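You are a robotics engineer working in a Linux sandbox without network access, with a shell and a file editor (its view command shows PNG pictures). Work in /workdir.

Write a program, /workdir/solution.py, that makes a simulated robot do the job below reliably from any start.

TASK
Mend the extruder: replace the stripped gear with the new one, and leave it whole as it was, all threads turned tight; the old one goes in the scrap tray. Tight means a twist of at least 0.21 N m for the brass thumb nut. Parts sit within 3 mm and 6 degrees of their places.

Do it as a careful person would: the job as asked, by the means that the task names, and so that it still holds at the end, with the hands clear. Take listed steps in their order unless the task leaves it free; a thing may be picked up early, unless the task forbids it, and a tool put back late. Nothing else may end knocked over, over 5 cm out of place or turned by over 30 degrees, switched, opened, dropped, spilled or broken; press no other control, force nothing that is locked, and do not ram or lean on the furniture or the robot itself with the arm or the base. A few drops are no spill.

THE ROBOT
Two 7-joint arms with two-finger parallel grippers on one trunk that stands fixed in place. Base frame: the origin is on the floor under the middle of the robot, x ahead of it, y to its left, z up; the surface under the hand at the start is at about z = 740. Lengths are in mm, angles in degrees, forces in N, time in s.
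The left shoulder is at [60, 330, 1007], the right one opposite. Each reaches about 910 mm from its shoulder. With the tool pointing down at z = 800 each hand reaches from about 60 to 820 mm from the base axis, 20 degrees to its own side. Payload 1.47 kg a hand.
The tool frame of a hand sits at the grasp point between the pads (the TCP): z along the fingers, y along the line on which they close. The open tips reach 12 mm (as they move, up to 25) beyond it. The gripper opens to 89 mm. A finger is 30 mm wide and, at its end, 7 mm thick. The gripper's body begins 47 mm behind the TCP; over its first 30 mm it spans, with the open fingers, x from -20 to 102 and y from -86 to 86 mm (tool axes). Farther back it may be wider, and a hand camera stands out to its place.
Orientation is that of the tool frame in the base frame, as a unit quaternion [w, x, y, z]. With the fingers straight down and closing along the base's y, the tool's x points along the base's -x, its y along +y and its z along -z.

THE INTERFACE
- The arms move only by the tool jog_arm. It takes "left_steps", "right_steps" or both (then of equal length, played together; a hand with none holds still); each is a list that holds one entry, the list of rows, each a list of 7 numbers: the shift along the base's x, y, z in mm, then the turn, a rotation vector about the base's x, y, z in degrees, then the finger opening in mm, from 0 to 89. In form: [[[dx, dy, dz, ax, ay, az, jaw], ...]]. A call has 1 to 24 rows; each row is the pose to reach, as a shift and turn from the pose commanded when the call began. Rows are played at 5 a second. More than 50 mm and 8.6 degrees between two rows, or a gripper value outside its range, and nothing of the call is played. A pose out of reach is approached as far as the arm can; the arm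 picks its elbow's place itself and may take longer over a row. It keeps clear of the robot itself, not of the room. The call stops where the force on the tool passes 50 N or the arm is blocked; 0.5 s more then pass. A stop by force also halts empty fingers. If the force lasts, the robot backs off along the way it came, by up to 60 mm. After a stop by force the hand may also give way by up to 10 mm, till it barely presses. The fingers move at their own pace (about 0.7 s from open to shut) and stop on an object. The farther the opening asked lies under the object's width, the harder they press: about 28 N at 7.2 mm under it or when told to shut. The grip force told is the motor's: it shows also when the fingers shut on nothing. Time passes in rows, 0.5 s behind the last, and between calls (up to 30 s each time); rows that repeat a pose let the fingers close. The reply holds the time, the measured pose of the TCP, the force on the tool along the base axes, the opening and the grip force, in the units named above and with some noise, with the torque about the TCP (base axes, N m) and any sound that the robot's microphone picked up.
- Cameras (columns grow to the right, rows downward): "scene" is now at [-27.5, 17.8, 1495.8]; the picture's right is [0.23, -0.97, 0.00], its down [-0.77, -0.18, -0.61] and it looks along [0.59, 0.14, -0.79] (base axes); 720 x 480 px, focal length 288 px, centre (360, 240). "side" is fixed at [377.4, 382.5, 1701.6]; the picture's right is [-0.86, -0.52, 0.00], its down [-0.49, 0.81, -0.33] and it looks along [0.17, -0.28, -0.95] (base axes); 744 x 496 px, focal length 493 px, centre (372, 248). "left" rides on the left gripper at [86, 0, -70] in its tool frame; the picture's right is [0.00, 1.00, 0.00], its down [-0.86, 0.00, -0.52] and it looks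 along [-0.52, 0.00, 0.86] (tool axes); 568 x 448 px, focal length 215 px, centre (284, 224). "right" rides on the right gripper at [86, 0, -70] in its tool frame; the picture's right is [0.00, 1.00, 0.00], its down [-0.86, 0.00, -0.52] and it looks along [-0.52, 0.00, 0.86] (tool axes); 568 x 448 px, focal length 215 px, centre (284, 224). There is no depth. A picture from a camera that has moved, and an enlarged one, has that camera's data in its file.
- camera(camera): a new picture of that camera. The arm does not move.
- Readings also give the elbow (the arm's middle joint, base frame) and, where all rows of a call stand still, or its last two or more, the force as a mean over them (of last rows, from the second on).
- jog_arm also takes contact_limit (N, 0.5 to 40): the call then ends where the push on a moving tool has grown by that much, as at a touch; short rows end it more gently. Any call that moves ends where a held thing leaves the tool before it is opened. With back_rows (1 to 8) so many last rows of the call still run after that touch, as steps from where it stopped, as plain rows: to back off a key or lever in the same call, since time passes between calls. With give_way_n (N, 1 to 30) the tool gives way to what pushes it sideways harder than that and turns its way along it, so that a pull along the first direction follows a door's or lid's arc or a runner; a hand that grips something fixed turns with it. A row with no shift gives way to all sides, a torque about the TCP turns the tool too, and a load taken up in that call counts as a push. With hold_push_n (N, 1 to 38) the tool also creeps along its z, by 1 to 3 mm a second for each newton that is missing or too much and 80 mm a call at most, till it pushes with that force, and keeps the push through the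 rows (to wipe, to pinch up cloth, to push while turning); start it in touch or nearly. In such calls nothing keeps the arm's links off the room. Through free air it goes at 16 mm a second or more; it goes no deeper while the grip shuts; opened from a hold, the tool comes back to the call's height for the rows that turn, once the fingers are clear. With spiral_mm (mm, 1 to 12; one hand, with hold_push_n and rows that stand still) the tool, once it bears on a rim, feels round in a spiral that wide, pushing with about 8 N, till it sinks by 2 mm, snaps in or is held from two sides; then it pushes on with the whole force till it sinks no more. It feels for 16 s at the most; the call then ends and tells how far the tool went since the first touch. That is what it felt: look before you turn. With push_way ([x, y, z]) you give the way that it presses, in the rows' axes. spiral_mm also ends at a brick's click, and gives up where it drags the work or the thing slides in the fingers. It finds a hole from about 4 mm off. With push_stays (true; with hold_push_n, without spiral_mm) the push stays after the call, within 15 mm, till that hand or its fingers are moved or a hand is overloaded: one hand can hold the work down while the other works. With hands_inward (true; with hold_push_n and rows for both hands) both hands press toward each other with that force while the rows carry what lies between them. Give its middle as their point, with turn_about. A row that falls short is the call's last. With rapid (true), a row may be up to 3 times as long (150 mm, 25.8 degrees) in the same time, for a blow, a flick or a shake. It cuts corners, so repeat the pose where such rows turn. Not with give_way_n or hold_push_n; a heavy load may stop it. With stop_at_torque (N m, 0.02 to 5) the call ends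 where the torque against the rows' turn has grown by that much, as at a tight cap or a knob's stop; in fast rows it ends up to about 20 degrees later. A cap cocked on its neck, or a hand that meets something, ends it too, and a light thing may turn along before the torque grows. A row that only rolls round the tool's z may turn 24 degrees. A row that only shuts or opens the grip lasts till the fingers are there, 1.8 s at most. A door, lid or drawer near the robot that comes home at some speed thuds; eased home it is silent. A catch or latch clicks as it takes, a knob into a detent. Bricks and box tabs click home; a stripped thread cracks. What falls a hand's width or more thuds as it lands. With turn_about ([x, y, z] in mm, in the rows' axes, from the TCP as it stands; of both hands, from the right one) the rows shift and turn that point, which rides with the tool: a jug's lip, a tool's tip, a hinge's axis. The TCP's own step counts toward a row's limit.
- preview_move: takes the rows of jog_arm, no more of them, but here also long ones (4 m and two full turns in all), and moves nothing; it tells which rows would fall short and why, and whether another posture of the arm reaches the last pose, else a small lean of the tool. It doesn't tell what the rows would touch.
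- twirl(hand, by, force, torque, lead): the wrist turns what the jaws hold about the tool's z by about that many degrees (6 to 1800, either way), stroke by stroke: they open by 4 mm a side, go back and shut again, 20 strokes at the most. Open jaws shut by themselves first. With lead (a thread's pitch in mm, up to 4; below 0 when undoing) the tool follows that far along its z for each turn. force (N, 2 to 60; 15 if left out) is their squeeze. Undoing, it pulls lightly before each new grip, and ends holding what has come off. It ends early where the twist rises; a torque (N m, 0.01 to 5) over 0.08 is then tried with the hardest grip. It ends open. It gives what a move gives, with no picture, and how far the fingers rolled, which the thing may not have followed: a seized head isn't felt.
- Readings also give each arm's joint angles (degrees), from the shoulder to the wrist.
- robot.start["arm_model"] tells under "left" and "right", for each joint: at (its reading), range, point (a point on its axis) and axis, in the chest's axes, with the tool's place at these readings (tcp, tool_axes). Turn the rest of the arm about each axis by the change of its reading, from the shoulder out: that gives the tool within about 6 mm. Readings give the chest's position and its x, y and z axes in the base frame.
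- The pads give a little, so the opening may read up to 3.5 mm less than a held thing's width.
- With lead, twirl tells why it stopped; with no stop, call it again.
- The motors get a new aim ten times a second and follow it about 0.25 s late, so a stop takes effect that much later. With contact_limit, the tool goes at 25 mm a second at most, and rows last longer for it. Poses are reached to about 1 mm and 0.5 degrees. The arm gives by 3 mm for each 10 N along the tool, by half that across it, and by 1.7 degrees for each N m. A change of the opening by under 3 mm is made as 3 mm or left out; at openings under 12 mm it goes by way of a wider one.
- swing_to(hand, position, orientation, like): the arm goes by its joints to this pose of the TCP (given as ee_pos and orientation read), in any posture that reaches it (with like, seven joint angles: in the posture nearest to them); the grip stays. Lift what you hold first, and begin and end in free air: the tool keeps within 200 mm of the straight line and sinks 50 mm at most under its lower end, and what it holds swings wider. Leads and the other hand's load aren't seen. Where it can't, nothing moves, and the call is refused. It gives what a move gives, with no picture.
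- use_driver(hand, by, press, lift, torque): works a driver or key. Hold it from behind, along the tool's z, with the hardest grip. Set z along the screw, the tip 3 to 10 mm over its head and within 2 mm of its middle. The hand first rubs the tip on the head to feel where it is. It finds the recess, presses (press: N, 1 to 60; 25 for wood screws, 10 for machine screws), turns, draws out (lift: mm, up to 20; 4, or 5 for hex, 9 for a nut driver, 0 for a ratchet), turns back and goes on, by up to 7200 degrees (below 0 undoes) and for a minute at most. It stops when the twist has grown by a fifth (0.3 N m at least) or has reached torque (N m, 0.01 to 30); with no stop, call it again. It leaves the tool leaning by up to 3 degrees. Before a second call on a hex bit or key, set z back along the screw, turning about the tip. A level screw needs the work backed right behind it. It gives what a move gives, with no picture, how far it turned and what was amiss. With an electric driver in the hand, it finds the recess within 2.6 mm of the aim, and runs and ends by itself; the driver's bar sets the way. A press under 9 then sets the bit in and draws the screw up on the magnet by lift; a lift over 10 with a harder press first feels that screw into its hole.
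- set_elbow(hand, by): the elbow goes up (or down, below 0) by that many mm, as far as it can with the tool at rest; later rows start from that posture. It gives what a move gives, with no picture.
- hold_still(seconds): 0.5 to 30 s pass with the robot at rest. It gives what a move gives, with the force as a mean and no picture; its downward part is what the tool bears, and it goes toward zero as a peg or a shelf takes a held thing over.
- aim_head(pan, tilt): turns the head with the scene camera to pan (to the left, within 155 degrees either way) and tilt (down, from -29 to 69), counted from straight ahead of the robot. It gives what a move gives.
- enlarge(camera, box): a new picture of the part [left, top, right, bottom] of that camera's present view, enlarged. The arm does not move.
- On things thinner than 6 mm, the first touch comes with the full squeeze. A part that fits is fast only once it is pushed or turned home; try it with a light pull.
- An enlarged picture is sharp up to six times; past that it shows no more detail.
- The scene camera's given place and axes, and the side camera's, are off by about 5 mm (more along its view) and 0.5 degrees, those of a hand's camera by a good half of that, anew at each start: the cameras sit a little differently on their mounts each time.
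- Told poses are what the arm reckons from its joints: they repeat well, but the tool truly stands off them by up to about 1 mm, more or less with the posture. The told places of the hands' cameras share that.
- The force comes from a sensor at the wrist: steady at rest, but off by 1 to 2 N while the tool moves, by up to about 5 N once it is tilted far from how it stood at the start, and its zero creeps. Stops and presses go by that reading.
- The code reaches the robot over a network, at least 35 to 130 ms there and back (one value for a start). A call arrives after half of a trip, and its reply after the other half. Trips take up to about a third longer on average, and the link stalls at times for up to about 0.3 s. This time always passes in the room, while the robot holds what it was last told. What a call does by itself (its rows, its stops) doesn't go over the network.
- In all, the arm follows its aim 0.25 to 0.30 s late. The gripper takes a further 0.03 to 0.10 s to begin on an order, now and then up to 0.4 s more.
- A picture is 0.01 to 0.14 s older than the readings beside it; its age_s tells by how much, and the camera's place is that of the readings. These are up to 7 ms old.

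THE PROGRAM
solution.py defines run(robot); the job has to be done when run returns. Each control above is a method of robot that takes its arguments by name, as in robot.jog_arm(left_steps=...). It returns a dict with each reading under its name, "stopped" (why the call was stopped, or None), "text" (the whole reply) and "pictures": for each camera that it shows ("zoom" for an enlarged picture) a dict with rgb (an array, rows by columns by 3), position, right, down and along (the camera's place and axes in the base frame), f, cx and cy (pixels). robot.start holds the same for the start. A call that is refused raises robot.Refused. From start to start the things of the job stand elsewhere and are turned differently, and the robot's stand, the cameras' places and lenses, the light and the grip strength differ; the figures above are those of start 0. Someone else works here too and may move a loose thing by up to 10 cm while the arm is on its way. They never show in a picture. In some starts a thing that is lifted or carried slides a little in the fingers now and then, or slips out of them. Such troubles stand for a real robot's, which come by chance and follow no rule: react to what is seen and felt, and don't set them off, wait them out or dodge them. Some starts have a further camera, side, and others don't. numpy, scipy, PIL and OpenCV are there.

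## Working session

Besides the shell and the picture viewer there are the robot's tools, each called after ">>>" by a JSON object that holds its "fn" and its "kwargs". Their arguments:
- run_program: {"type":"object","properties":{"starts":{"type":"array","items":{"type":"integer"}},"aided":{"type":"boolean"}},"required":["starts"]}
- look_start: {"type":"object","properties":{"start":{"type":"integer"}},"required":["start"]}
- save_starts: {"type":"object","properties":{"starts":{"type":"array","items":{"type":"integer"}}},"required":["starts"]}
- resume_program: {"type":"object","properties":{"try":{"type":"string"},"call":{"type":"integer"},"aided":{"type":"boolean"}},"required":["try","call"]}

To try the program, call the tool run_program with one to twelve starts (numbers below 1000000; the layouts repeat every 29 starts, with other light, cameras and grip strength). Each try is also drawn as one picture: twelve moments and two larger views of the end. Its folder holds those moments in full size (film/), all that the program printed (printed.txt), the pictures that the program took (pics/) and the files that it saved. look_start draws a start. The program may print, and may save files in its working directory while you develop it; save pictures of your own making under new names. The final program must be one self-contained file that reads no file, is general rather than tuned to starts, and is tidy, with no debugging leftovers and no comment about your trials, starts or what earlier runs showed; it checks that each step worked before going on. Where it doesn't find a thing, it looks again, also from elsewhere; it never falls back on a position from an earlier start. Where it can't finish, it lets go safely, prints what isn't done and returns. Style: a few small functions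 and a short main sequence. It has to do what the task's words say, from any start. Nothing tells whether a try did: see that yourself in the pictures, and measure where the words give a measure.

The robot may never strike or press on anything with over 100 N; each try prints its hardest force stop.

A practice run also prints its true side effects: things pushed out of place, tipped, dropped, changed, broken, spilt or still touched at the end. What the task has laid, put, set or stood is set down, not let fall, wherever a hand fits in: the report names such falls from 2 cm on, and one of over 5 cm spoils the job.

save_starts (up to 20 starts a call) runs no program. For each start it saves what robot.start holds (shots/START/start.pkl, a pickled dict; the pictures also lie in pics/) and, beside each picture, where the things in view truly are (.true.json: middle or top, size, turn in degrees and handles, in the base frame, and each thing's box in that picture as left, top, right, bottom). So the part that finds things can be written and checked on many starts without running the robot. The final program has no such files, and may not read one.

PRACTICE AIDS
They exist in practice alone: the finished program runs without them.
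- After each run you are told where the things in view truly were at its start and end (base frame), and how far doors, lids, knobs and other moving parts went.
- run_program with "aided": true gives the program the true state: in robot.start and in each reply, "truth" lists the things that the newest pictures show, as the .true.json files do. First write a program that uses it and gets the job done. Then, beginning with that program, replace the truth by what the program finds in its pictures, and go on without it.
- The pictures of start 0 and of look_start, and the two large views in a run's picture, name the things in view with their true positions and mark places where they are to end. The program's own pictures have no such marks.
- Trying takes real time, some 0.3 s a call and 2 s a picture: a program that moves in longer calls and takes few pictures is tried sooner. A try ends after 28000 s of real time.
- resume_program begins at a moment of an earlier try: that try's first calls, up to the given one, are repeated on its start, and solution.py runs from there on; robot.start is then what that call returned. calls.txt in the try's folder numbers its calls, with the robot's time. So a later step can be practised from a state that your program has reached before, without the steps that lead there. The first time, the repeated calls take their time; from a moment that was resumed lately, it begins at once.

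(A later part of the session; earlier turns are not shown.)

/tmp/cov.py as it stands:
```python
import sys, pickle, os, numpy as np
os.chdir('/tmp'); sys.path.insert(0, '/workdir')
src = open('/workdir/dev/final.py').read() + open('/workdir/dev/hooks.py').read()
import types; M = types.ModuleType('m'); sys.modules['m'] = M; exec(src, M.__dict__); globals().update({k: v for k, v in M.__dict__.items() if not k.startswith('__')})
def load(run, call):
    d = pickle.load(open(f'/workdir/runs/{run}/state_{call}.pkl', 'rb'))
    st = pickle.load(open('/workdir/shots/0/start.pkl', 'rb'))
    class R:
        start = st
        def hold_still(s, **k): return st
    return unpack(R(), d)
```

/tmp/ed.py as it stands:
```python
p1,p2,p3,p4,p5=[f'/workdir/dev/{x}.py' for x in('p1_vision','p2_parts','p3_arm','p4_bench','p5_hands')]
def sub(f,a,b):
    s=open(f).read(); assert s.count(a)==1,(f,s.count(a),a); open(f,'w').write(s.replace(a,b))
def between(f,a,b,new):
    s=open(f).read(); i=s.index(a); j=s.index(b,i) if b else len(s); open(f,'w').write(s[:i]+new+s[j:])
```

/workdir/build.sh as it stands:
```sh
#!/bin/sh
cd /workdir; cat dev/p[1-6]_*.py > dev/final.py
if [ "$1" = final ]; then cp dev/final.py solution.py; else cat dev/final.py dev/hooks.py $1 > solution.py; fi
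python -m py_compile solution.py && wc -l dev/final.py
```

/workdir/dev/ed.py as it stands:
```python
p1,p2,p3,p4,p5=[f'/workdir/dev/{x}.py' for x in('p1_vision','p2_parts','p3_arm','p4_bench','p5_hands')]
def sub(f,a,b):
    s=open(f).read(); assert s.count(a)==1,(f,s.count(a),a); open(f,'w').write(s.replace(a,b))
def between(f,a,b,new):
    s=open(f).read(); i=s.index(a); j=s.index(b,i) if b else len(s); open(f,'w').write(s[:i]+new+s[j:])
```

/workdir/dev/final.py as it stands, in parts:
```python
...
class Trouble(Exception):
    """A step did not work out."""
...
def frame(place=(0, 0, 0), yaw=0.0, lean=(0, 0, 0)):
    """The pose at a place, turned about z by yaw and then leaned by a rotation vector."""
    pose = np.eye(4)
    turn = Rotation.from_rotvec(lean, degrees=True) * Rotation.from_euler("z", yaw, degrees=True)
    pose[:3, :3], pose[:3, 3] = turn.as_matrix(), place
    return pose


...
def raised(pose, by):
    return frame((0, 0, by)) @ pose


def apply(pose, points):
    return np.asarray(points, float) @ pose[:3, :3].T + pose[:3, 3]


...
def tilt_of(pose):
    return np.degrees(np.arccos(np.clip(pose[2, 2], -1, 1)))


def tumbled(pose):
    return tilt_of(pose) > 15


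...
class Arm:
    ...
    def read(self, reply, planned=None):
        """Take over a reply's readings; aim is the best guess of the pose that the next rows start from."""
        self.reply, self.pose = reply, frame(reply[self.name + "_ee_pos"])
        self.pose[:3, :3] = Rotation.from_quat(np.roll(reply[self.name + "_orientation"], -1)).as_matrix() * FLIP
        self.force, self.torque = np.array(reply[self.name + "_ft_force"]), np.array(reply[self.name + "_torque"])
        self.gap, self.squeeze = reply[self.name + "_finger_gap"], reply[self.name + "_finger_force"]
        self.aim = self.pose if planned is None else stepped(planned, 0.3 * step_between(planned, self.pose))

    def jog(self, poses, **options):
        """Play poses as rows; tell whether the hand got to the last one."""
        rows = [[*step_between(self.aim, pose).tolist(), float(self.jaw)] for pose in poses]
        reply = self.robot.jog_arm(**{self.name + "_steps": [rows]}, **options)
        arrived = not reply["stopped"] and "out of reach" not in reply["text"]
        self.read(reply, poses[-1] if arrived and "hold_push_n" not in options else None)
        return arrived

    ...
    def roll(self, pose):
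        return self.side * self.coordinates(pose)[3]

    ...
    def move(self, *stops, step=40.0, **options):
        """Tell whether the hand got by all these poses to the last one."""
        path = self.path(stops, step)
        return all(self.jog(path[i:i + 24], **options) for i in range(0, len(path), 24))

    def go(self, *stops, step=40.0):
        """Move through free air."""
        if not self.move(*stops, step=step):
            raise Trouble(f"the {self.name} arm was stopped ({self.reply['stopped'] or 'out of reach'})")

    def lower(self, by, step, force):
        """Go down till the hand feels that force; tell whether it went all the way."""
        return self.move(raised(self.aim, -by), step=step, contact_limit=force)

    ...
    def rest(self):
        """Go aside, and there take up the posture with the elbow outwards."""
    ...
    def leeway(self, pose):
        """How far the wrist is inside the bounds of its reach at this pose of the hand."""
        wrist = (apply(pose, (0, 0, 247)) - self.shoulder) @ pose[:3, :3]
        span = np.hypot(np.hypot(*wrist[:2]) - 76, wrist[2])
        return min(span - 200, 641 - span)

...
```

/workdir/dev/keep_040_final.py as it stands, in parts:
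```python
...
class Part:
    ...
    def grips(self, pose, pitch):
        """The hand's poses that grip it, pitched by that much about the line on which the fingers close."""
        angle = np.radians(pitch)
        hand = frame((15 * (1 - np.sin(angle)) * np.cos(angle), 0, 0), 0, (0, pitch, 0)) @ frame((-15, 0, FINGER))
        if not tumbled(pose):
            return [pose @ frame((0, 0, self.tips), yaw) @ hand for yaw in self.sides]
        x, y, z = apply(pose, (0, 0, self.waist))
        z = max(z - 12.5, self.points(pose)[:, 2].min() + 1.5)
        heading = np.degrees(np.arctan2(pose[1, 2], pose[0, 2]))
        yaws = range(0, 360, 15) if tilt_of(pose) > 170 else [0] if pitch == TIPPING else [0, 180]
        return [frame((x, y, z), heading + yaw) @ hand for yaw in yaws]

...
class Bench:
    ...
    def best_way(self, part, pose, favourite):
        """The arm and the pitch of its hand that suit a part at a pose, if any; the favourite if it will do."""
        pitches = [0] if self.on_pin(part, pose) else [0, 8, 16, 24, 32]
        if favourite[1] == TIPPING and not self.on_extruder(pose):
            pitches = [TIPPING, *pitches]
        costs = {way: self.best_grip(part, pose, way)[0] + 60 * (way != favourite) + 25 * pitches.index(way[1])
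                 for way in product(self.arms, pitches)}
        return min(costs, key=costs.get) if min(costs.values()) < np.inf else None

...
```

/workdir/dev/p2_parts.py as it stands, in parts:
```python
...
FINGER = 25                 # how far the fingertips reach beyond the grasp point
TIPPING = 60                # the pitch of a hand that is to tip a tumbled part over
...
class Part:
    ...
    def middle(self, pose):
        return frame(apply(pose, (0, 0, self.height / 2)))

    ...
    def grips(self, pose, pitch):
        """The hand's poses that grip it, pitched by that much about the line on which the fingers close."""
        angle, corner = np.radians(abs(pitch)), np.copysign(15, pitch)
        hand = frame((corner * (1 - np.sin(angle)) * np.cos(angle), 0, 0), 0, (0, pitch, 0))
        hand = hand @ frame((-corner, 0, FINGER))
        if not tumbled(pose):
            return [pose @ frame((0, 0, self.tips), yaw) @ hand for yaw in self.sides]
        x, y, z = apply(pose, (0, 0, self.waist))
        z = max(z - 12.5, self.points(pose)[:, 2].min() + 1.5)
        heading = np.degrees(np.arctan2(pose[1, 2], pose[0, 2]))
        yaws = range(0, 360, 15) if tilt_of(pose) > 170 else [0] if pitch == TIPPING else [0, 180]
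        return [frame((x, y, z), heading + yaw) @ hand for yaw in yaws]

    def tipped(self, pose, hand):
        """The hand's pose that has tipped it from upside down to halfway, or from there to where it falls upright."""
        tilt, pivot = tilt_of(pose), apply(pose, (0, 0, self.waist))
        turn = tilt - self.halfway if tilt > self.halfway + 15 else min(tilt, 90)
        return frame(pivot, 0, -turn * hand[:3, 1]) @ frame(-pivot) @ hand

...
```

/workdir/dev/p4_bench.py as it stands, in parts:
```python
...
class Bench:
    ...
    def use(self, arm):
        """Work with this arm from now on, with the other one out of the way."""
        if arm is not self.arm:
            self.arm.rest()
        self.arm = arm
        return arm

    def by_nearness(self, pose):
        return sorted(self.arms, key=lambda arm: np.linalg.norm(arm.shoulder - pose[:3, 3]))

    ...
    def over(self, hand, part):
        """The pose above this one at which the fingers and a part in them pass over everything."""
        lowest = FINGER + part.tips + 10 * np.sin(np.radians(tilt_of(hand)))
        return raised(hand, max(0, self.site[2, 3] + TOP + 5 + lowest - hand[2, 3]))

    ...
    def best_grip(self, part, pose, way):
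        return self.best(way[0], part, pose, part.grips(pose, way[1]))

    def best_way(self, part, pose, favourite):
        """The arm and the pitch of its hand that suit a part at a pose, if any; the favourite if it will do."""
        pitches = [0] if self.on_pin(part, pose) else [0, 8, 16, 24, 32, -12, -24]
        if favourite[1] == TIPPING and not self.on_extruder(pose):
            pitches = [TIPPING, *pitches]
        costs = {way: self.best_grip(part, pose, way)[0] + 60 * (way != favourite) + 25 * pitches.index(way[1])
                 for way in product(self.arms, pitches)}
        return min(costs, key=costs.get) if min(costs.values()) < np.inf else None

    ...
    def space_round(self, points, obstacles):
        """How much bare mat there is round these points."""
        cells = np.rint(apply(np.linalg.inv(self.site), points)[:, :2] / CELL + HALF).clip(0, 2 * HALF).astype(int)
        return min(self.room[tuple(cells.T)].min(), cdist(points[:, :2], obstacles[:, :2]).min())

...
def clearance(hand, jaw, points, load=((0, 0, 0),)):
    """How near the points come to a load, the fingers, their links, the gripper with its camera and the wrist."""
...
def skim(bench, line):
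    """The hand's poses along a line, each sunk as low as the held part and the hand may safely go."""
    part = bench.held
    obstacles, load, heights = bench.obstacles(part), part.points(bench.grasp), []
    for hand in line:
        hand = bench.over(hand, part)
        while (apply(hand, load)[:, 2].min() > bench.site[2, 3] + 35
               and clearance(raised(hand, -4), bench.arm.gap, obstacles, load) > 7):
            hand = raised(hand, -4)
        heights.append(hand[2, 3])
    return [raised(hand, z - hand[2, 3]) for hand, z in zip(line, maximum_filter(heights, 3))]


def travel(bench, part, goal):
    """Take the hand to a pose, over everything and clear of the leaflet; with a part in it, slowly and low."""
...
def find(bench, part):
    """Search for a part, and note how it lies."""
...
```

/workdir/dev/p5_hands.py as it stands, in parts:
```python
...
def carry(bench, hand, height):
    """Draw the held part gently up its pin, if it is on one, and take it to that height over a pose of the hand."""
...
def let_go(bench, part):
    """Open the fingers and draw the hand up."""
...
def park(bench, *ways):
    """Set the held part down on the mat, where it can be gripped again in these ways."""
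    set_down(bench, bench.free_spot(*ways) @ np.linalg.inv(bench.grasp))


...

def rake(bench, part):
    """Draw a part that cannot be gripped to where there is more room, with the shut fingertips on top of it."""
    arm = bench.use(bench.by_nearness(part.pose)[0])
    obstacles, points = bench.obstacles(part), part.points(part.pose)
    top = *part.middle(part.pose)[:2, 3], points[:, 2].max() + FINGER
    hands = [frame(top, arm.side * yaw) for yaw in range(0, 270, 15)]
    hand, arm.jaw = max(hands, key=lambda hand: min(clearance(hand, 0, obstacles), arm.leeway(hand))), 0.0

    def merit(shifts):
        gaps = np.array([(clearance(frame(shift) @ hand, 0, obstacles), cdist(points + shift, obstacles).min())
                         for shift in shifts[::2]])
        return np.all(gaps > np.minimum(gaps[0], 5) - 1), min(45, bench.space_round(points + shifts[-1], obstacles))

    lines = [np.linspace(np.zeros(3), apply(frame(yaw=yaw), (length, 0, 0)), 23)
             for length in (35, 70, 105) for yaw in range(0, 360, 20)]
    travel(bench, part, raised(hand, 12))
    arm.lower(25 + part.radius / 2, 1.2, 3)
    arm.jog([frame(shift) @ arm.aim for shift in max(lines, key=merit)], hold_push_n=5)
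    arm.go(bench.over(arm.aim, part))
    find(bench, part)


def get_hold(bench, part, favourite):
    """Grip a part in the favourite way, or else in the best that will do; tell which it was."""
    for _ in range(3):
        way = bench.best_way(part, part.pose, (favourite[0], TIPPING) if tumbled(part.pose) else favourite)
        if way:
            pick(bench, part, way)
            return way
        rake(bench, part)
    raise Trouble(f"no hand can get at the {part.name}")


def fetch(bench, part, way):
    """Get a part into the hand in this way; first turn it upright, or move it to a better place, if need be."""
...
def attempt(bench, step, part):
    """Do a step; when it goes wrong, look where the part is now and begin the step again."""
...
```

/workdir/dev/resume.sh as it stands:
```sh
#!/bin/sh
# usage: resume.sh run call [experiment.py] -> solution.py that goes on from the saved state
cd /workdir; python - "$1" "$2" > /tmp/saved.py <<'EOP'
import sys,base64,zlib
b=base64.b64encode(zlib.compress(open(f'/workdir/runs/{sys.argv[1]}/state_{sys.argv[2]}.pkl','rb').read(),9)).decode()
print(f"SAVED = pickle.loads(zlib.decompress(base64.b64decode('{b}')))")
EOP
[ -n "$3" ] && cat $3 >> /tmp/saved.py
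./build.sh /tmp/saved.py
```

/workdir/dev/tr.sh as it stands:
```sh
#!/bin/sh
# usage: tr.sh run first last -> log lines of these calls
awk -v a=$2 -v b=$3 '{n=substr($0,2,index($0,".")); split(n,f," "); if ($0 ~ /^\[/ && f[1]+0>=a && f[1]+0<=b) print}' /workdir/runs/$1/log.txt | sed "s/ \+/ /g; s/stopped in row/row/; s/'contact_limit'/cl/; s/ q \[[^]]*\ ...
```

```bash
cd /tmp; cat > e.py <<'EOF'
from ed import *
between(p5,'def rake(','def get_hold(','''def rake(bench, part):
    """Draw a part that cannot be gripped to where there is more room, with the shut fingertips on top of it."""
    arm = bench.use(bench.by_nearness(part.pose)[0])
    obstacles, points = bench.obstacles(part), part.points(part.pose)
    hands = [hand for hand in part.touches(part.pose) if -10 < arm.roll(hand) < 275 and arm.leeway(hand) > 10]
    hand = max(hands, key=lambda hand: min(8, clearance(hand, 0, obstacles)), default=None)
    if hand is None or clearance(hand, 0, obstacles) == 0:
        raise Trouble(f"there is no room for the fingers at the {part.name}")

    def merit(shifts):
        gaps = np.array([(clearance(frame(shift) @ hand, 0, obstacles), cdist(points + shift, obstacles).min())
                         for shift in shifts[::2]])
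        free = np.all(gaps > 0.8 * np.minimum(gaps[0], 5))
        return free, min(45, bench.space_round(points + shifts[-1], obstacles))

    lines = [np.linspace(np.zeros(3), apply(frame(yaw=yaw), (length, 0, 0)), 23)
             for length in (35, 70, 105) for yaw in range(0, 360, 20)]
    arm.jaw = 0.0
    travel(bench, part, bench.over(hand, part))
    if not arm.move(raised(hand, 12), step=5, contact_limit=6):
        raise Trouble(f"the way to the {part.name} is not free")
    arm.lower(25 + part.radius / 2, 1.2, 3)
    arm.jog([frame(shift) @ arm.aim for shift in max(lines, key=merit)], hold_push_n=5, push_way=[0, 0, -1])
    arm.go(bench.over(arm.aim, part))
    find(bench, part)


''')
sub(p2,'''    def tipped(self, pose, hand):''','''    def touches(self, pose):
        """The hand's poses with the shut fingertips on top of it: squarely, with their end, or with their corner."""
        top, rim = (*self.middle(pose)[:2, 3], self.points(pose)[:, 2].max()), self.breadth / 2
        tips = [frame((x, 0, FINGER)) for x in (0, -13, 13)]
        tips += [frame((np.sign(pitch) * rim, 0, 0), 0, (0, pitch, 0)) @ frame((-np.sign(pitch) * 15, 0, FINGER))
                 for pitch in (-12, -24, 24, 40)]
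        return [frame(top, yaw) @ tip for tip in tips for yaw in range(0, 360, 15)]

    def tipped(self, pose, hand):''')
sub(p4,'''maximum_filter(heights, 3)''','''maximum_filter(heights, 7)''')
EOF
python e.py; cd /workdir; ./build.sh; cat > /tmp/c1.py <<'EOF'
exec(open('/tmp/cov.py').read())
import glob, time
f = sorted(int(p.split('_')[-1][:-4]) for p in glob.glob('/workdir/runs/033_start58/state_*.pkl'))
for call, idx in ((f[-1], 1), (f[-4], 3), (f[-5], 4), (f[-6], 6)):
    b = load('033_start58', call); part = b.parts[idx]; print(part.name)
    r = part.radius
    for loc in ((0,101+r,0),(25,101+r,0),(0,-101-r,0),(0,-108-r,0),(51+r,0,0),(-51-r,0,0),(51+r,73,0),(-51-r,73,0),(-58-r,40,0)) + (((31+r,73,15),(-31-r,-40,15),(-31-r,-73,15)) if r < 15 else ()):
        out=[]
        for lean in ((0,0,0),(180,0,0),(90,0,0),(0,90,0))[:4 if r < 15 else 2]:
            pose = b.site @ frame(loc, 0, lean); pose = raised(pose, b.site[2,3]+loc[2]-part.points(pose)[:,2].min())
            pose = frame(np.r_[apply(b.site,loc)[:2]-part.middle(pose)[:2,3],0]) @ pose
            w = b.best_way(part, pose, (b.arms[0], TIPPING if tumbled(pose) else 0))
            arm = b.by_nearness(pose)[0]; ob = b.obstacles(part)
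            hands = [h for h in part.touches(pose) if -10 < arm.roll(h) < 275 and arm.leeway(h) > 10]
            h = max(hands, key=lambda h: min(8, clearance(h, 0, ob)))
            out.append(('   --   ' if w is None else f'{w[1]:3d}:{15-b.best_grip(part,pose,w)[0]/5:4.1f}') + f' r{tilt_of(h):2.0f}:{clearance(h,0,ob):4.1f}')
        print(f'{str(tuple(int(x) for x in loc)):16s}', ' | '.join(out))
EOF
python /tmp/c1.py
```

```text
1110 dev/final.py
second thumb nut
(0, 115, 0)         --    r24: 8.1 |    --    r24: 8.1 |    --    r40:10.2 |    --    r40:10.2
(25, 115, 0)        --    r24: 8.0 |    --    r24: 8.0 |    --    r40: 8.2 |    --    r40: 8.2
(0, -115, 0)        --    r24: 8.9 |    --    r24: 8.9 | -12: 1.3 r 0:11.0 |    --    r 0:11.0
(0, -122, 0)      32: 0.2 r24:11.8 | -12: 5.7 r24:11.8 | -12: 8.1 r 0: 9.7 |    --    r 0: 9.7
(65, 0, 0)          --    r 0: 9.0 |    --    r 0: 9.0 |    --    r 0:11.5 |   0: 2.5 r 0:11.5
(-65, 0, 0)       32: 2.2 r 0:13.0 |    --    r 0:13.0 |    --    r 0:10.7 |    --    r 0:10.7
(65, 73, 0)         --    r 0: 9.3 |    --    r 0: 9.3 |    --    r 0: 9.2 |   0: 2.5 r 0: 9.2
(-65, 73, 0)      32: 1.3 r 0:13.0 |    --    r 0:13.0 |    --    r 0:14.9 |    --    r 0:14.9
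(-72, 40, 0)       0: 5.8 r 0:20.0 |   0: 5.8 r 0:20.0 |    --    r 0:10.0 |   0: 3.3 r 0:10.0
(45, 73, 15)     -12: 0.3 r 0: 9.0 |  32: 0.2 r 0: 9.0 |    --    r 0: 9.0 |  32: 2.4 r 0: 9.0
(-45, -40, 15)   -12: 0.3 r 0:10.0 |  32: 0.2 r 0:10.0 |    --    r 0:13.0 |    --    r 0:13.0
(-45, -73, 15)   -12: 0.3 r 0:10.0 |  32: 0.2 r 0:10.0 |    --    r 0:13.0 |    --    r 0:13.0
bushing
(0, 108, 0)         --    r40: 2.5 |    --    r40: 2.5 |    --    r40: 3.1 |    --    r40: 3.2
(25, 108, 0)        --    r40: 2.5 |    --    r40: 2.5 |    --    r40: 3.1 |    --    r40: 3.2
(0, -108, 0)        --    r40: 2.5 |    --    r40: 2.5 |    --    r40: 3.1 |    --    r40: 3.2
(0, -115, 0)        --    r40: 7.0 |    --    r40: 7.0 |    --    r40: 8.5 |    --    r40: 8.6
(58, 0, 0)          --    r 0: 6.5 |    --    r 0: 6.5 |    --    r 0: 6.5 |    --    r 0: 6.5
(-58, 0, 0)         --    r 0: 6.5 |    --    r 0: 6.5 |    --    r40: 7.9 |    --    r40: 7.8
(58, 73, 0)         --    r 0: 6.5 |    --    r 0: 6.5 |    --    r 0: 6.5 |    --    r 0: 6.5
(-58, 73, 0)        --    r 0: 6.5 |    --    r 0: 6.5 |    --    r40: 7.9 |    --    r40: 7.8
(-65, 40, 0)       0: 0.5 r 0:13.5 |   0: 0.5 r 0:13.5 |    --    r 0:13.5 |   0: 0.5 r 0:13.5
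(38, 73, 15)        --    r 0: 3.5 |    --    r 0: 3.5 |    --    r 0: 3.5 |    --    r 0: 3.5
(-38, -40, 15)      --    r 0: 3.5 |    --    r 0: 3.5 |    --    r 0: 3.5 |    --    r 0: 3.5
(-38, -73, 15)      --    r 0: 3.5 |    --    r 0: 3.5 |    --    r 0: 3.5 |    --    r 0: 3.5
drive gear
(0, 126, 0)       32:10.0 r 0: 9.5 | -12: 9.8 r 0: 9.5
(25, 126, 0)       0: 1.4 r 0:12.7 |   0: 1.4 r 0:12.7
(0, -126, 0)      32:10.0 r 0:10.9 | -12: 9.8 r 0:10.9
(0, -133, 0)       0: 3.6 r 0: 9.2 |   0: 3.7 r 0: 9.2
(76, 0, 0)         0:11.9 r 0:10.3 |   0:11.9 r 0:10.3
(-76, 0, 0)        0:11.9 r 0:13.8 |   0:11.9 r 0:13.8
(76, 73, 0)        0:11.8 r 0:10.3 |   0:11.8 r 0:10.3
(-76, 73, 0)       0:11.8 r 0:13.8 |   0:11.8 r 0:13.8
(-83, 40, 0)       0:15.0 r 0:20.1 |   0:15.0 r 0:20.1
new gear
(0, 126, 0)       32: 9.2 r 0: 9.0 |  32: 6.2 r 0: 9.0
(25, 126, 0)       0: 1.5 r 0: 9.3 |   0: 1.5 r 0: 9.3
(0, -126, 0)      32: 9.2 r 0: 9.0 |  32: 6.2 r 0: 9.0
(0, -133, 0)       0: 1.8 r 0: 9.7 |   0: 3.7 r 0: 9.7
(76, 0, 0)         0: 5.4 r 0:10.3 |   0:11.9 r 0:10.3
(-76, 0, 0)        0: 5.4 r 0:16.2 |   0:11.9 r 0:16.2
(76, 73, 0)        0: 5.3 r 0:10.3 |   0:11.8 r 0:10.3
(-76, 73, 0)       0: 5.3 r 0:16.2 |   0:11.8 r 0:16.2
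(-83, 40, 0)       0:11.3 r 0:21.8 |   0:15.0 r 0:21.8
```

```bash
cd /tmp; cat > e.py <<'EOF'
from ed import *
sub(p2,'''        angle, corner = np.radians(abs(pitch)), np.copysign(15, pitch)
        hand = frame((corner * (1 - np.sin(angle)) * np.cos(angle), 0, 0), 0, (0, pitch, 0))
        hand = hand @ frame((-corner, 0, FINGER))
''','''        angle = np.radians(pitch)
        hand = frame((15 * (1 - np.sin(angle)) * np.cos(angle), 0, 0), 0, (0, pitch, 0)) @ frame((-15, 0, FINGER))
''')
sub(p4,'''else [0, 8, 16, 24, 32, -12, -24]''','''else [0, 8, 16, 24, 32]''')
EOF
python e.py; cd /workdir; grep "\] attempt" runs/033_start58/log.txt | tr -s ' ' | tr '\n' ';'; cat > dev/e14.py <<'EOF'
def dump(bench, part, loc, yaw, h):
    arm = part.arm
    fetch(bench, part, (arm, 0))
    hand = bench.site @ frame(loc, yaw) @ frame((0, 0, -bench.grasp[2, 3] + h))
    carry(bench, bench.over(hand, part), 0)
    arm.move(hand, step=4, contact_limit=5)
    let_go(bench, part); part.pose = frame((*part.pose[:2, 3], bench.site[2, 3])); STATE['bad'] = 1
    arm.rest(); find(bench, part)
def regain(bench, part):
    fetch(bench, part, (part.arm, 0)); park(bench, (part.arm, 0))
def EXPERIMENT(bench):
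    part = bench.nuts[0]
    for loc, yaw in (((-2, 116, 0), -90), ((20, -117, 0), 90), ((0, 116, 0), -90)):
        print('\nDUMP', loc, end=' ')
        dump(bench, part, loc, yaw if yaw > 0 else 270, 22)
        attempt(bench, regain, part)
EOF
n=$(grep "\] attempt first" runs/033_start58/log.txt | tail -1 | sed 's/^\[ *\([0-9]*\).*/\1/'); echo $n; dev/resume.sh 033_start58 $n dev/e14.py
```

```text
[ 66 139.4] attempt first thumb nut;[ 91 346.8] attempt second thumb nut;[115 556.5] attempt bridge;[130 581.2] attempt bushing;[145 606.6] attempt drive gear;[160 635.7] attempt stripped gear;[183 683.0] attempt new gear;[201 723.9] attempt drive gear;[215 756.1] attempt bushing;[229 783.7] attempt bridge;[243 811.3] attempt first thumb nut;[304 1036.3] attempt second thumb nut;243
1109 dev/final.py
```

>>> {"fn": "resume_program", "kwargs": {"try": "033_start58", "call": 243, "aided": true}}

```text
start 58: the program ran to its end; ended at 1094 s after 89 calls; force stops 0; side effects: none; picture: runs/042_start58/film.png
truly, at the start (base frame, mm): new gear middle [527.0, 336.0, 753.0], turned -160.0 degrees; large drive gear middle [533.0, 59.0, 828.0], turned -90.0 degrees; gear bridge middle [533.0, 90.0, 844.0], turned -90.0 degrees; brass thumb nut middle [533.0, 163.0, 855.0], turned -90.0 degrees; brass thumb nut middle [533.0, 17.0, 855.0], turned -90.0 degrees; stripped gear middle [533.0, 96.0, 818.0], turned -90.0 degrees; scrap tray top [588.0, -135.0, 744.0], turned -90.0 degrees; scrap tray middle [588.0, -135.0, 751.0], turned -90.0 degrees
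truly, at the end (base frame, mm): new gear middle [533.0, 96.0, 818.0], turned -150.0 degrees; large drive gear middle [533.0, 59.0, 828.0], turned -90.0 degrees; gear bridge middle [533.0, 89.0, 844.0], turned -90.0 degrees; brass thumb nut middle [510.0, 204.0, 749.0], turned -157.0 degrees; brass thumb nut middle [494.0, -115.0, 747.0], turned 93.0 degrees; stripped gear middle [589.0, -135.0, 757.0], turned -30.0 degrees; scrap tray top [588.0, -135.0, 744.0], turned -90.0 degrees; extruder leaflet middle [852.0, 117.0, 873.0], turned -96.0 degrees; scrap tray middle [588.0, -135.0, 751.0], turned -90.0 degrees

DUMP (-2, 116, 0)   at [ -1. 117.   8.] 0

DUMP (20, -117, 0)   rake  at [-11. 115.   7.] 0
  rake  at [-20. 114.   8.] 23
  rake  at [-22. 112.  10.] 22
332 fetch ENDED Trouble('no hand can get at the first thumb nut')
```

```bash
cd /workdir; dev/tr.sh 042_start58 266 332 200 | grep -v "recognise.*None" | head -70; ls runs/042_start58/pics | grep png | tr '\n' ' '
```

```text
[266 880.0] left [490.4 209.9 904. ] F [ 0.3 -0.1 0.8] gap 0.0 22.3
[267 882.8] left [533.5 210.1 901.5] F [ 0. -0.1 0.5] gap 0.0 22.6
[268 888.0] left {cl: 6} [533.1 209.8 796.3] F [0.3 0. 0.5] gap 0.0 22.2
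[269 891.4] left {cl: 3} [533.2 210. 783.7] F [ 0.2 -0.4 0.4] gap 0.0 22.6 ['row 14 (left hand): CONTACT']
[270 898.1] left {'hold_push_n': 5, 'push_way': [0, 0, -1]} [480.6 253.9 768.6] F [ 2.2 -1.9 4.7] gap 0.0 22.7
[271 899.7] left [479.3 254.9 899.7] F [ 0.4 -0.2 0.4] gap 0.0 22.6
[271 899.7] find first thumb nut
[272 905.8] left [436.8 147. 905.7] F [0.1 0.2 0.6] gap 88.7 0.1
[273 907.8] left [425.8 118.2 907.2] F [0.2 0.1 0.5] gap 88.7 0.0
[275 910.0] left [517.2 80.4 907.7] F [ 0.1 -0.5 0.5] gap 88.7 0.0
[277 918.0] left [387.6 210.6 907.4] F [ 0. -0.3 0.6] gap 88.7 0.0
[278 918.0] recognise first thumb nut 3 at [532.2 206.5 748.3] ('[522.1 204.7 740.4] yaw -2.8 tilt 0.8', 'mid', array([522. , 204.8, 747.9]), [0.029999999329447746, 0.7300000190734863, 0.7599999904632
[278 918.0] TRUE [([521.0, 205.0, 747.0], 0), ([494.0, -115.0, 747.0], 0)]
[278 918.0] rake first thumb nut
[279 929.3] left [477.7 209.7 904.1] F [0.3 0.2 0.7] gap 0.0 20.7
[280 932.5] left [522.3 208.2 902.2] F [-0.1 -0.1 0.7] gap 0.0 20.4
[281 937.8] left {cl: 6} [521.9 207.9 796.4] F [ 0.2 -0.2 0.7] gap 0.0 20.4
[282 941.0] left {cl: 3} [521.7 208.5 783.6] F [ 0.2 -0.4 0.9] gap 0.0 20.6 ['row 13 (left hand): CONTACT']
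[283 947.6] left {'hold_push_n': 5, 'push_way': [0, 0, -1]} [469.9 252.4 768.6] F [ 1.9 -2.3 4.7] gap 0.0 20.1
[284 949.2] left [467.8 253.7 900.1] F [ 0.1 -0.2 0.7] gap 0.0 19.7
[284 949.2] find first thumb nut
[285 955.3] left [428.1 148.4 905.2] F [ 0.6 -0.3 0.7] gap 88.7 0.1
[286 957.5] left [414.9 116.6 907.4] F [-0.1 -0.2 0.7] gap 88.7 0.1
[288 959.7] left [507.9 79. 907. ] F [ 0.2 -0.2 0.7] gap 88.7 0.1
[290 967.5] left [377.3 208.5 907.5] F [-0.3 -0.1 0.5] gap 88.7 0.1
[291 967.5] spots first thumb nut
[292 976.9] left [ 507.7 344.4 1040.3] F [ 0.1 -0.2 0.4] gap 88.7 0.2
[294 979.4] left [ 372. 208.3 1040.3] F [ 0.4 -0.2 0.8] gap 88.7 0.0
[296 982.0] left [ 508.2 111.9 1040.3] F [-0.2 0.1 0.7] gap 88.7 0.1
[297 982.0] spots [[510.0, 205.0, 748.0], [480.0, 193.0, 820.0], [510.0, 169.0, 844.0]]
[298 985.3] left [404.8 116.5 908.2] F [ 0.5 -0.3 0.5] gap 88.7 0.0
[300 987.4] left [496.8 78.1 907.5] F [0.1 0. 0.3] gap 88.7 0.3
[302 995.8] left [366.6 208.1 908.6] F [ 0.5 -0.1 0.7] gap 88.7 0.0
[303 995.8] recognise first thumb nut 3 at [510.1 204.7 748.1] ('[515.9 201.6 742.2] yaw 147.9 tilt 23.3', 'mid', array([513.8, 203.7, 749.1]), [0.0, 0.6000000238418579, 0.8500000238418579])
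[303 995.8] TRUE [([513.0, 204.0, 750.0], 24), ([494.0, -115.0, 747.0], 0)]
[303 995.8] rake first thumb nut
[304 1006.0] left [514.3 215.6 904.4] F [0.5 0.2 0.5] gap 0.0 22.8
[305 1011.0] left {cl: 6} [513.8 214.9 802.3] F [0.4 0.5 0.4] gap 0.0 22.4
[306 1015.1] left {cl: 3} [514.2 215.2 784.5] F [ 0.1 -0.3 0.8] gap 0.0 22.6 ['row 18 (left hand): CONTACT']
[307 1021.8] left {'hold_push_n': 5, 'push_way': [0, 0, -1]} [479.4 275. 768.8] F [ 2. -1.7 4.5] gap 0.0 22.4
[308 1023.5] left [478.1 275.6 903.1] F [0.4 0. 0.4] gap 0.0 22.5
[308 1023.5] find first thumb nut
[309 1027.3] left [408.2 116. 907.3] F [ 0.3 -0.1 0.5] gap 88.7 0.1
[311 1029.4] left [500. 78.1 907.9] F [ 0.2 -0.2 0.5] gap 88.7 0.0
[313 1037.9] left [370.1 207.5 908.8] F [ 0.5 -0.3 0.3] gap 88.7 0.0
[314 1037.9] spots first thumb nut
[315 1047.2] left [ 500.4 343.5 1039.6] F [ 0.3 -0.1 0.6] gap 88.7 0.0
[317 1049.8] left [ 363.6 207.6 1040.5] F [ 0.4 -0.2 0.8] gap 88.7 0.0
[319 1052.3] left [ 500.8 110.3 1040.1] F [ 0.5 -0.1 0.5] gap 88.7 0.1
[320 1052.3] spots [[511.0, 204.0, 748.0], [508.0, 174.0, 832.0]]
[321 1055.5] left [404.8 115.8 907.9] F [ 0.4 -0.3 0.5] gap 88.7 0.1
[323 1057.7] left [497.6 78. 907.8] F [ 0.1 -0.2 0.8] gap 88.7 0.0
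[325 1066.3] left [367.2 206.9 908.1] F [ 0.2 -0.1 0.5] gap 88.7 0.0
[327 1074.8] left [429.4 359.2 908.1] F [ 0.4 -0.4 0.4] gap 88.7 0.1
[329 1084.7] left [589.5 115.1 908.1] F [ 0.2 -0.1 0.5] gap 88.7 0.0
[331 1093.6] left [627. 207.5 908.1] F [ 0.1 -0.3 0.6] gap 88.7 0.1
[332 1093.6] recognise first thumb nut 6 at [510.8 203.7 748.1] ('[511.6 199.5 743.2] yaw 86.6 tilt 22.0', 'mid', array([511.5, 202.3, 750.1]), [0.0, 0.0, 0.03, 0.06, 0.88, 0.93])
[332 1093.6] TRUE [([510.0, 204.0, 749.0], 22), ([494.0, -115.0, 747.0], 0)]
[332 1093.6] TROUBLE fetch no hand can get at the first thumb nut
[332 1093.6] Traceback (most recent call last):
275_zoom.png 278_zoom.png 280_zoom.png 294_zoom.png 296_zoom.png 298_zoom.png 308_zoom.png 310_zoom.png 312_zoom.png 322_zoom.png 324_zoom.png 326_zoom.png 328_zoom.png 331_zoom.png 333_zoom.png 335_zoom.png 337_zoom.png 339_zoom.png 346_zoom.png 348_zoom.png 351_zoom.png 353_zoom.png 355_zoom.png 357_zoom.png 359_zoom.png 361_zoom.png 363_zoom.png 365_zoom.png 367_zoom.png 370_zoom.png 
```

```bash
cd /workdir; ls; wc -l dev/p*; cat build.sh; cat dev/resume.sh; cat dev/e14.py
```

```text
__pycache__
build.sh
dev
mine
pics
runs
shots
solution.py
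start0
  205 dev/p1_vision.py
  166 dev/p2_parts.py
  112 dev/p3_arm.py
  307 dev/p4_bench.py
  319 dev/p5_hands.py
 1109 total
#!/bin/sh
cd /workdir; cat dev/p[1-6]_*.py > dev/final.py
if [ "$1" = final ]; then cp dev/final.py solution.py; else cat dev/final.py dev/hooks.py $1 > solution.py; fi
python -m py_compile solution.py && wc -l dev/final.py
#!/bin/sh
# usage: resume.sh run call [experiment.py] -> solution.py that goes on from the saved state
cd /workdir; python - "$1" "$2" > /tmp/saved.py <<'EOP'
import sys,base64,zlib
b=base64.b64encode(zlib.compress(open(f'/workdir/runs/{sys.argv[1]}/state_{sys.argv[2]}.pkl','rb').read(),9)).decode()
print(f"SAVED = pickle.loads(zlib.decompress(base64.b64decode('{b}')))")
EOP
[ -n "$3" ] && cat $3 >> /tmp/saved.py
./build.sh /tmp/saved.py
def dump(bench, part, loc, yaw, h):
    arm = part.arm
    fetch(bench, part, (arm, 0))
    hand = bench.site @ frame(loc, yaw) @ frame((0, 0, -bench.grasp[2, 3] + h))
    carry(bench, bench.over(hand, part), 0)
    arm.move(hand, step=4, contact_limit=5)
    let_go(bench, part); part.pose = frame((*part.pose[:2, 3], bench.site[2, 3])); STATE['bad'] = 1
    arm.rest(); find(bench, part)
def regain(bench, part):
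    fetch(bench, part, (part.arm, 0)); park(bench, (part.arm, 0))
def EXPERIMENT(bench):
    part = bench.nuts[0]
    for loc, yaw in (((-2, 116, 0), -90), ((20, -117, 0), 90), ((0, 116, 0), -90)):
        print('\nDUMP', loc, end=' ')
        dump(bench, part, loc, yaw if yaw > 0 else 270, 22)
        attempt(bench, regain, part)
```

```bash
cd /workdir; cat dev/p5*
```

```text
# ---------------------------------------------------------------- handling parts

def approach(bench, part, way):
    """Bring the open fingers round a part, looking at it again on the way."""
    arm = bench.use(way[0])
    arm.jaw = part.width + 12
    hand = bench.best_grip(part, part.pose, way)[1]
    if hand is None:
        raise Trouble(f"the {arm.name} hand cannot get at the {part.name}")
    travel(bench, part, bench.over(hand, part))
    if not tumbled(part.pose):
        see(bench, part)
        hand = bench.best_grip(part, part.pose, way)[1]
        if hand is None or not arm.move(bench.over(hand, part), raised(hand, part.height + 6 - part.tips),
                                        step=6, contact_limit=8):
            raise Trouble(f"the way to the {part.name} is not free")
        grip = np.linalg.inv(part.pose) @ hand
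        see(bench, part)
        hand = part.pose @ grip
    if arm.move(raised(hand, 10), step=5, contact_limit=6):
        arm.move(hand, step=2, contact_limit=5)
    if np.linalg.norm(arm.pose[:3, 3] - hand[:3, 3]) > 3:
        raise Trouble(f"the fingers met something beside the {part.name}")
    if part.seat is None:
        part.seat = part.pose


def hold(bench, part):
    """Note that the shut fingers hold the part."""
    if not bench.arm.holds(part):
        raise Trouble(f"the fingers did not get the {part.name}")
    bench.held, bench.grasp = part, np.linalg.inv(bench.arm.pose) @ part.pose


def pick(bench, part, way):
    approach(bench, part, way)
    bench.arm.grip(part.width - 9)
    hold(bench, part)


def carry(bench, hand, height):
    """Draw the held part gently up its pin, if it is on one, and take it to that height over a pose of the hand."""
    arm, part = bench.arm, bench.held
    pose = arm.pose @ bench.grasp
    rest = part.seat[2, 3] + part.pin - 4 - pose[2, 3]
    if bench.on_pin(part, pose) and rest > 0 and not arm.move(raised(arm.aim, rest), step=4, contact_limit=20):
        raise Trouble(f"the {part.name} did not come up")
    travel(bench, part, raised(hand, height))


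def hand_for(bench, goal):
    """The hand's pose that puts the held part at a goal."""
    arm, part = bench.arm, bench.held
    hands = [pose @ np.linalg.inv(bench.grasp) for pose in part.alike(goal)]
    hand = bench.best(arm, part, goal, hands, arm.roll(arm.aim))[1]
    if hand is None:
        raise Trouble(f"the {arm.name} hand cannot get the {part.name} to its place")
    return hand


def let_go(bench, part):
    """Open the fingers and draw the hand up."""
    arm = bench.arm
    if bench.held:
        part.pose, bench.held = arm.pose @ bench.grasp, None
    arm.grip(min(89.0, max(arm.jaw, arm.gap + 12)))
    arm.go(bench.over(arm.aim, part))


def set_down(bench, hand):
    """Take the held part to where this pose of the hand stands it on something, and leave it there."""
    arm, part = bench.arm, bench.held
    level = (hand @ bench.grasp)[2, 3]
    carry(bench, hand, 28)
    if arm.lower(23, 5, 4):
        arm.lower(11, 1, 3)
    if not arm.holds(part) or abs(arm.pose[2, 3] - hand[2, 3]) > 5:
        raise Trouble(f"the {part.name} did not come to stand where it should")
    let_go(bench, part)
    if tumbled(part.pose):
        find(bench, part)
    else:
        part.pose = frame((*part.pose[:2, 3], level), yaw_of(part.pose))
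        see(bench, part)


def park(bench, *ways):
    """Set the held part down on the mat, where it can be gripped again in these ways."""
    set_down(bench, bench.free_spot(*ways) @ np.linalg.inv(bench.grasp))


def tip(bench):
    """Tip the held part over where it is, by up to a quarter turn towards standing upright."""
    arm, part = bench.arm, bench.held
    hand = part.tipped(part.pose, arm.aim)
    arm.go(raised(arm.aim, 16), raised(hand, 22))
    arm.lower(45, 1.2, 3)
    let_go(bench, part)
    find(bench, part)


def rake(bench, part):
    """Draw a part that cannot be gripped to where there is more room, with the shut fingertips on top of it."""
    arm = bench.use(bench.by_nearness(part.pose)[0])
    obstacles, points = bench.obstacles(part), part.points(part.pose)
    hands = [hand for hand in part.touches(part.pose) if -10 < arm.roll(hand) < 275 and arm.leeway(hand) > 10]
    hand = max(hands, key=lambda hand: min(8, clearance(hand, 0, obstacles)), default=None)
    if hand is None or clearance(hand, 0, obstacles) == 0:
        raise Trouble(f"there is no room for the fingers at the {part.name}")

    def merit(shifts):
        gaps = np.array([(clearance(frame(shift) @ hand, 0, obstacles), cdist(points + shift, obstacles).min())
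                         for shift in shifts[::2]])
        free = np.all(gaps > 0.8 * np.minimum(gaps[0], 5))
        return free, min(45, bench.space_round(points + shifts[-1], obstacles))

    lines = [np.linspace(np.zeros(3), apply(frame(yaw=yaw), (length, 0, 0)), 23)
             for length in (35, 70, 105) for yaw in range(0, 360, 20)]
    arm.jaw = 0.0
    travel(bench, part, bench.over(hand, part))
    if not arm.move(raised(hand, 12), step=5, contact_limit=6):
        raise Trouble(f"the way to the {part.name} is not free")
    arm.lower(25 + part.radius / 2, 1.2, 3)
    arm.jog([frame(shift) @ arm.aim for shift in max(lines, key=merit)], hold_push_n=5, push_way=[0, 0, -1])
    arm.go(bench.over(arm.aim, part))
    find(bench, part)


def get_hold(bench, part, favourite):
    """Grip a part in the favourite way, or else in the best that will do; tell which it was."""
    for _ in range(3):
        way = bench.best_way(part, part.pose, (favourite[0], TIPPING) if tumbled(part.pose) else favourite)
        if way:
            pick(bench, part, way)
            return way
        rake(bench, part)
    raise Trouble(f"no hand can get at the {part.name}")


def fetch(bench, part, way):
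    """Get a part into the hand in this way; first turn it upright, or move it to a better place, if need be."""
    for _ in range(8):
        first = get_hold(bench, part, way)
        if first[1] == TIPPING:
            tip(bench)
        elif tumbled(part.pose):
            park(bench, (first[0], TIPPING))
        elif first != way:
            park(bench, way)
        else:
            return
    raise Trouble(f"the {part.name} cannot be got into the hand as it has to be")


def check_grasp(bench):
    """See how the held part sits in the fingers now."""
    arm, part = bench.arm, bench.held
    guess = arm.pose @ bench.grasp
    pose = part.locate(arm.look(raised(guess, part.height), part.radius + 10), guess, 8, LOOSE)
    if pose is None or not arm.holds(part):
        raise Trouble(f"the {part.name} has slipped")
    bench.grasp = np.linalg.inv(arm.pose) @ pose


def slide_on(bench, part, depth):
    """Lower the held part over its pin till it is no more than depth above its seat."""
    arm = bench.arm
    carry(bench, hand_for(bench, part.seat), part.pin + 10)
    check_grasp(bench)
    hand = hand_for(bench, part.seat)
    stops = [raised(hand, part.pin + 8), raised(hand, depth - 4)]
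    for _ in range(4):
        arm.move(*stops, step=2, contact_limit=8)
        height = arm.pose[2, 3] - hand[2, 3]
        if not arm.holds(part):
            break
        if height < depth:
            return
        if height > part.pin - 3:
            arm.jog([arm.aim] * 3, hold_push_n=6, spiral_mm=3)
        else:
            arm.jog([arm.aim @ frame(yaw=yaw) for yaw in (2, 4, 2, 0, -2, -4, -2, 0)], hold_push_n=4)
        stops = [raised(arm.aim, hand[2, 3] + depth - 4 - arm.aim[2, 3])]
    raise Trouble(f"the {part.name} does not go on")


def check_seated(bench, part):
    part.pose = frame(part.seat[:3, 3], yaw_of(part.pose))
    see(bench, part)
    if apart(part.pose, part.seat) > 1.8:
        raise Trouble(f"the {part.name} is not in its seat")


def follow(bench, nut, yaw):
    """Open the fingers and centre them anew, at that yaw, on a nut that has moved along its stud."""
    bench.arm.grip(nut.neck + 12)
    see(bench, nut, UPRIGHT)
    bench.arm.go(frame((*nut.seat[:2, 3], nut.pose[2, 3] + FINGER + nut.tips), yaw))


# ---------------------------------------------------------------- the steps of the job

def unscrew(bench, nut):
    if not bench.on_pin(nut, nut.pose):
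        return take_off(bench, nut)
    arm = nut.arm
    approach(bench, nut, (arm, 0))
    yaw = yaw_of(arm.aim)
    for _ in range(8):
        arm.twirl(by=-1800, force=30, lead=-1.0)
        if arm.holds(nut):
            arm.jaw, nut.pose = nut.neck - 9, arm.pose @ frame((0, 0, -FINGER - nut.tips - 1))
            hold(bench, nut)
            return park(bench, (arm, 0))
        follow(bench, nut, yaw)
    raise Trouble(f"the {nut.name} does not come off")


def take_off(bench, part):
    if bench.on_extruder(part.pose):
        get_hold(bench, part, (part.arm, 0))
        park(bench, (bench.arm, TIPPING if tumbled(part.pose) else 0))


def scrap(bench, gear):
    tray = bench.tray
    find(bench, tray)
    inside = raised(tray.pose, 4)
    way = bench.best_way(gear, inside, (gear.arm, 0))
    if way is None:
        raise Trouble(f"no hand reaches into the {tray.name}")
    fetch(bench, gear, way)
    set_down(bench, hand_for(bench, inside))
    see(bench, tray)
    if apart(gear.pose, tray.pose) > 18:
        raise Trouble(f"the {gear.name} is not in the {tray.name}")


def put_on(bench, part):
    if part is bench.new:
        part.seat, part.arm = bench.old.seat, bench.old.arm
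    fetch(bench, part, (part.arm, 0))
    slide_on(bench, part, 2)
    let_go(bench, part)
    check_seated(bench, part)


def screw_on(bench, nut):
    """Run a nut down and test its twist; with each further round of strokes, less of a margin is asked."""
    arm = nut.arm
    if bench.on_pin(nut, nut.pose):
        unscrew(bench, nut)
    fetch(bench, nut, (arm, 0))
    slide_on(bench, nut, 8.8)
    arm.jog([arm.aim] * 3, hold_push_n=5)
    nut.pose, bench.held, yaw = arm.pose @ bench.grasp, None, yaw_of(arm.aim)
    for enough in np.linspace(AMPLE, TIGHT, 10):
        arm.twirl(by=1800, force=20, lead=1.0, torque=AMPLE)
        follow(bench, nut, yaw)
        if nut.pose[2, 3] < nut.seat[2, 3] + 3 and (twist := arm.twist()) > enough:
            print(f"The {nut.name} stands a twist of {twist:.2f} N m.")
            let_go(bench, nut)
            return check_seated(bench, nut)
    raise Trouble(f"the {nut.name} does not get tight")


def empty_hand(bench, part):
    """Set down whatever is still in the fingers, open them and take them clear."""
    arm = bench.arm
    if bench.held and arm.gap > arm.jaw + 3:
        with suppress(Trouble):
            carry(bench, bench.free_spot() @ np.linalg.inv(bench.grasp), 35)
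    if bench.held and arm.gap > arm.jaw + 3:
        arm.lower(180, 2, 4)
    let_go(bench, part)


def recover(bench, part):
    with suppress(Trouble):
        empty_hand(bench, part)
    bench.arm.rest()
    before = part.pose
    find(bench, part)
    part.berth = part.berth + 6 if apart(before, part.pose) < 10 else 0


def attempt(bench, step, part):
    """Do a step; when it goes wrong, look where the part is now and begin the step again."""
    for _ in range(6):
        try:
            return step(bench, part)
        except Trouble as trouble:
            print(f"Looking for the {part.name} anew, as {trouble}.")
        recover(bench, part)
    step(bench, part)


def run(robot):
    bench = Bench(robot)
    steps = [*((unscrew, nut) for nut in bench.nuts),
             *((take_off, part) for part in (bench.bridge, bench.bushing, bench.drive)),
             (scrap, bench.old),
             *((put_on, part) for part in (bench.new, bench.drive, bench.bushing, bench.bridge)),
             *((screw_on, nut) for nut in bench.nuts)]
    try:
        survey(bench)
        while steps:
            attempt(bench, *steps[0])
            del steps[0]
        print("The extruder is mended.")
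    except (Trouble, robot.Refused) as trouble:
        print(f"Stopped, as {trouble}. Not done:",
              "; ".join(f"{step.__name__.replace('_', ' ')} the {part.name}" for step, part in steps))
        if bench.room is not None:
            with suppress(Trouble, robot.Refused):
                empty_hand(bench, steps[0][1])
    bench.arm.rest()
```

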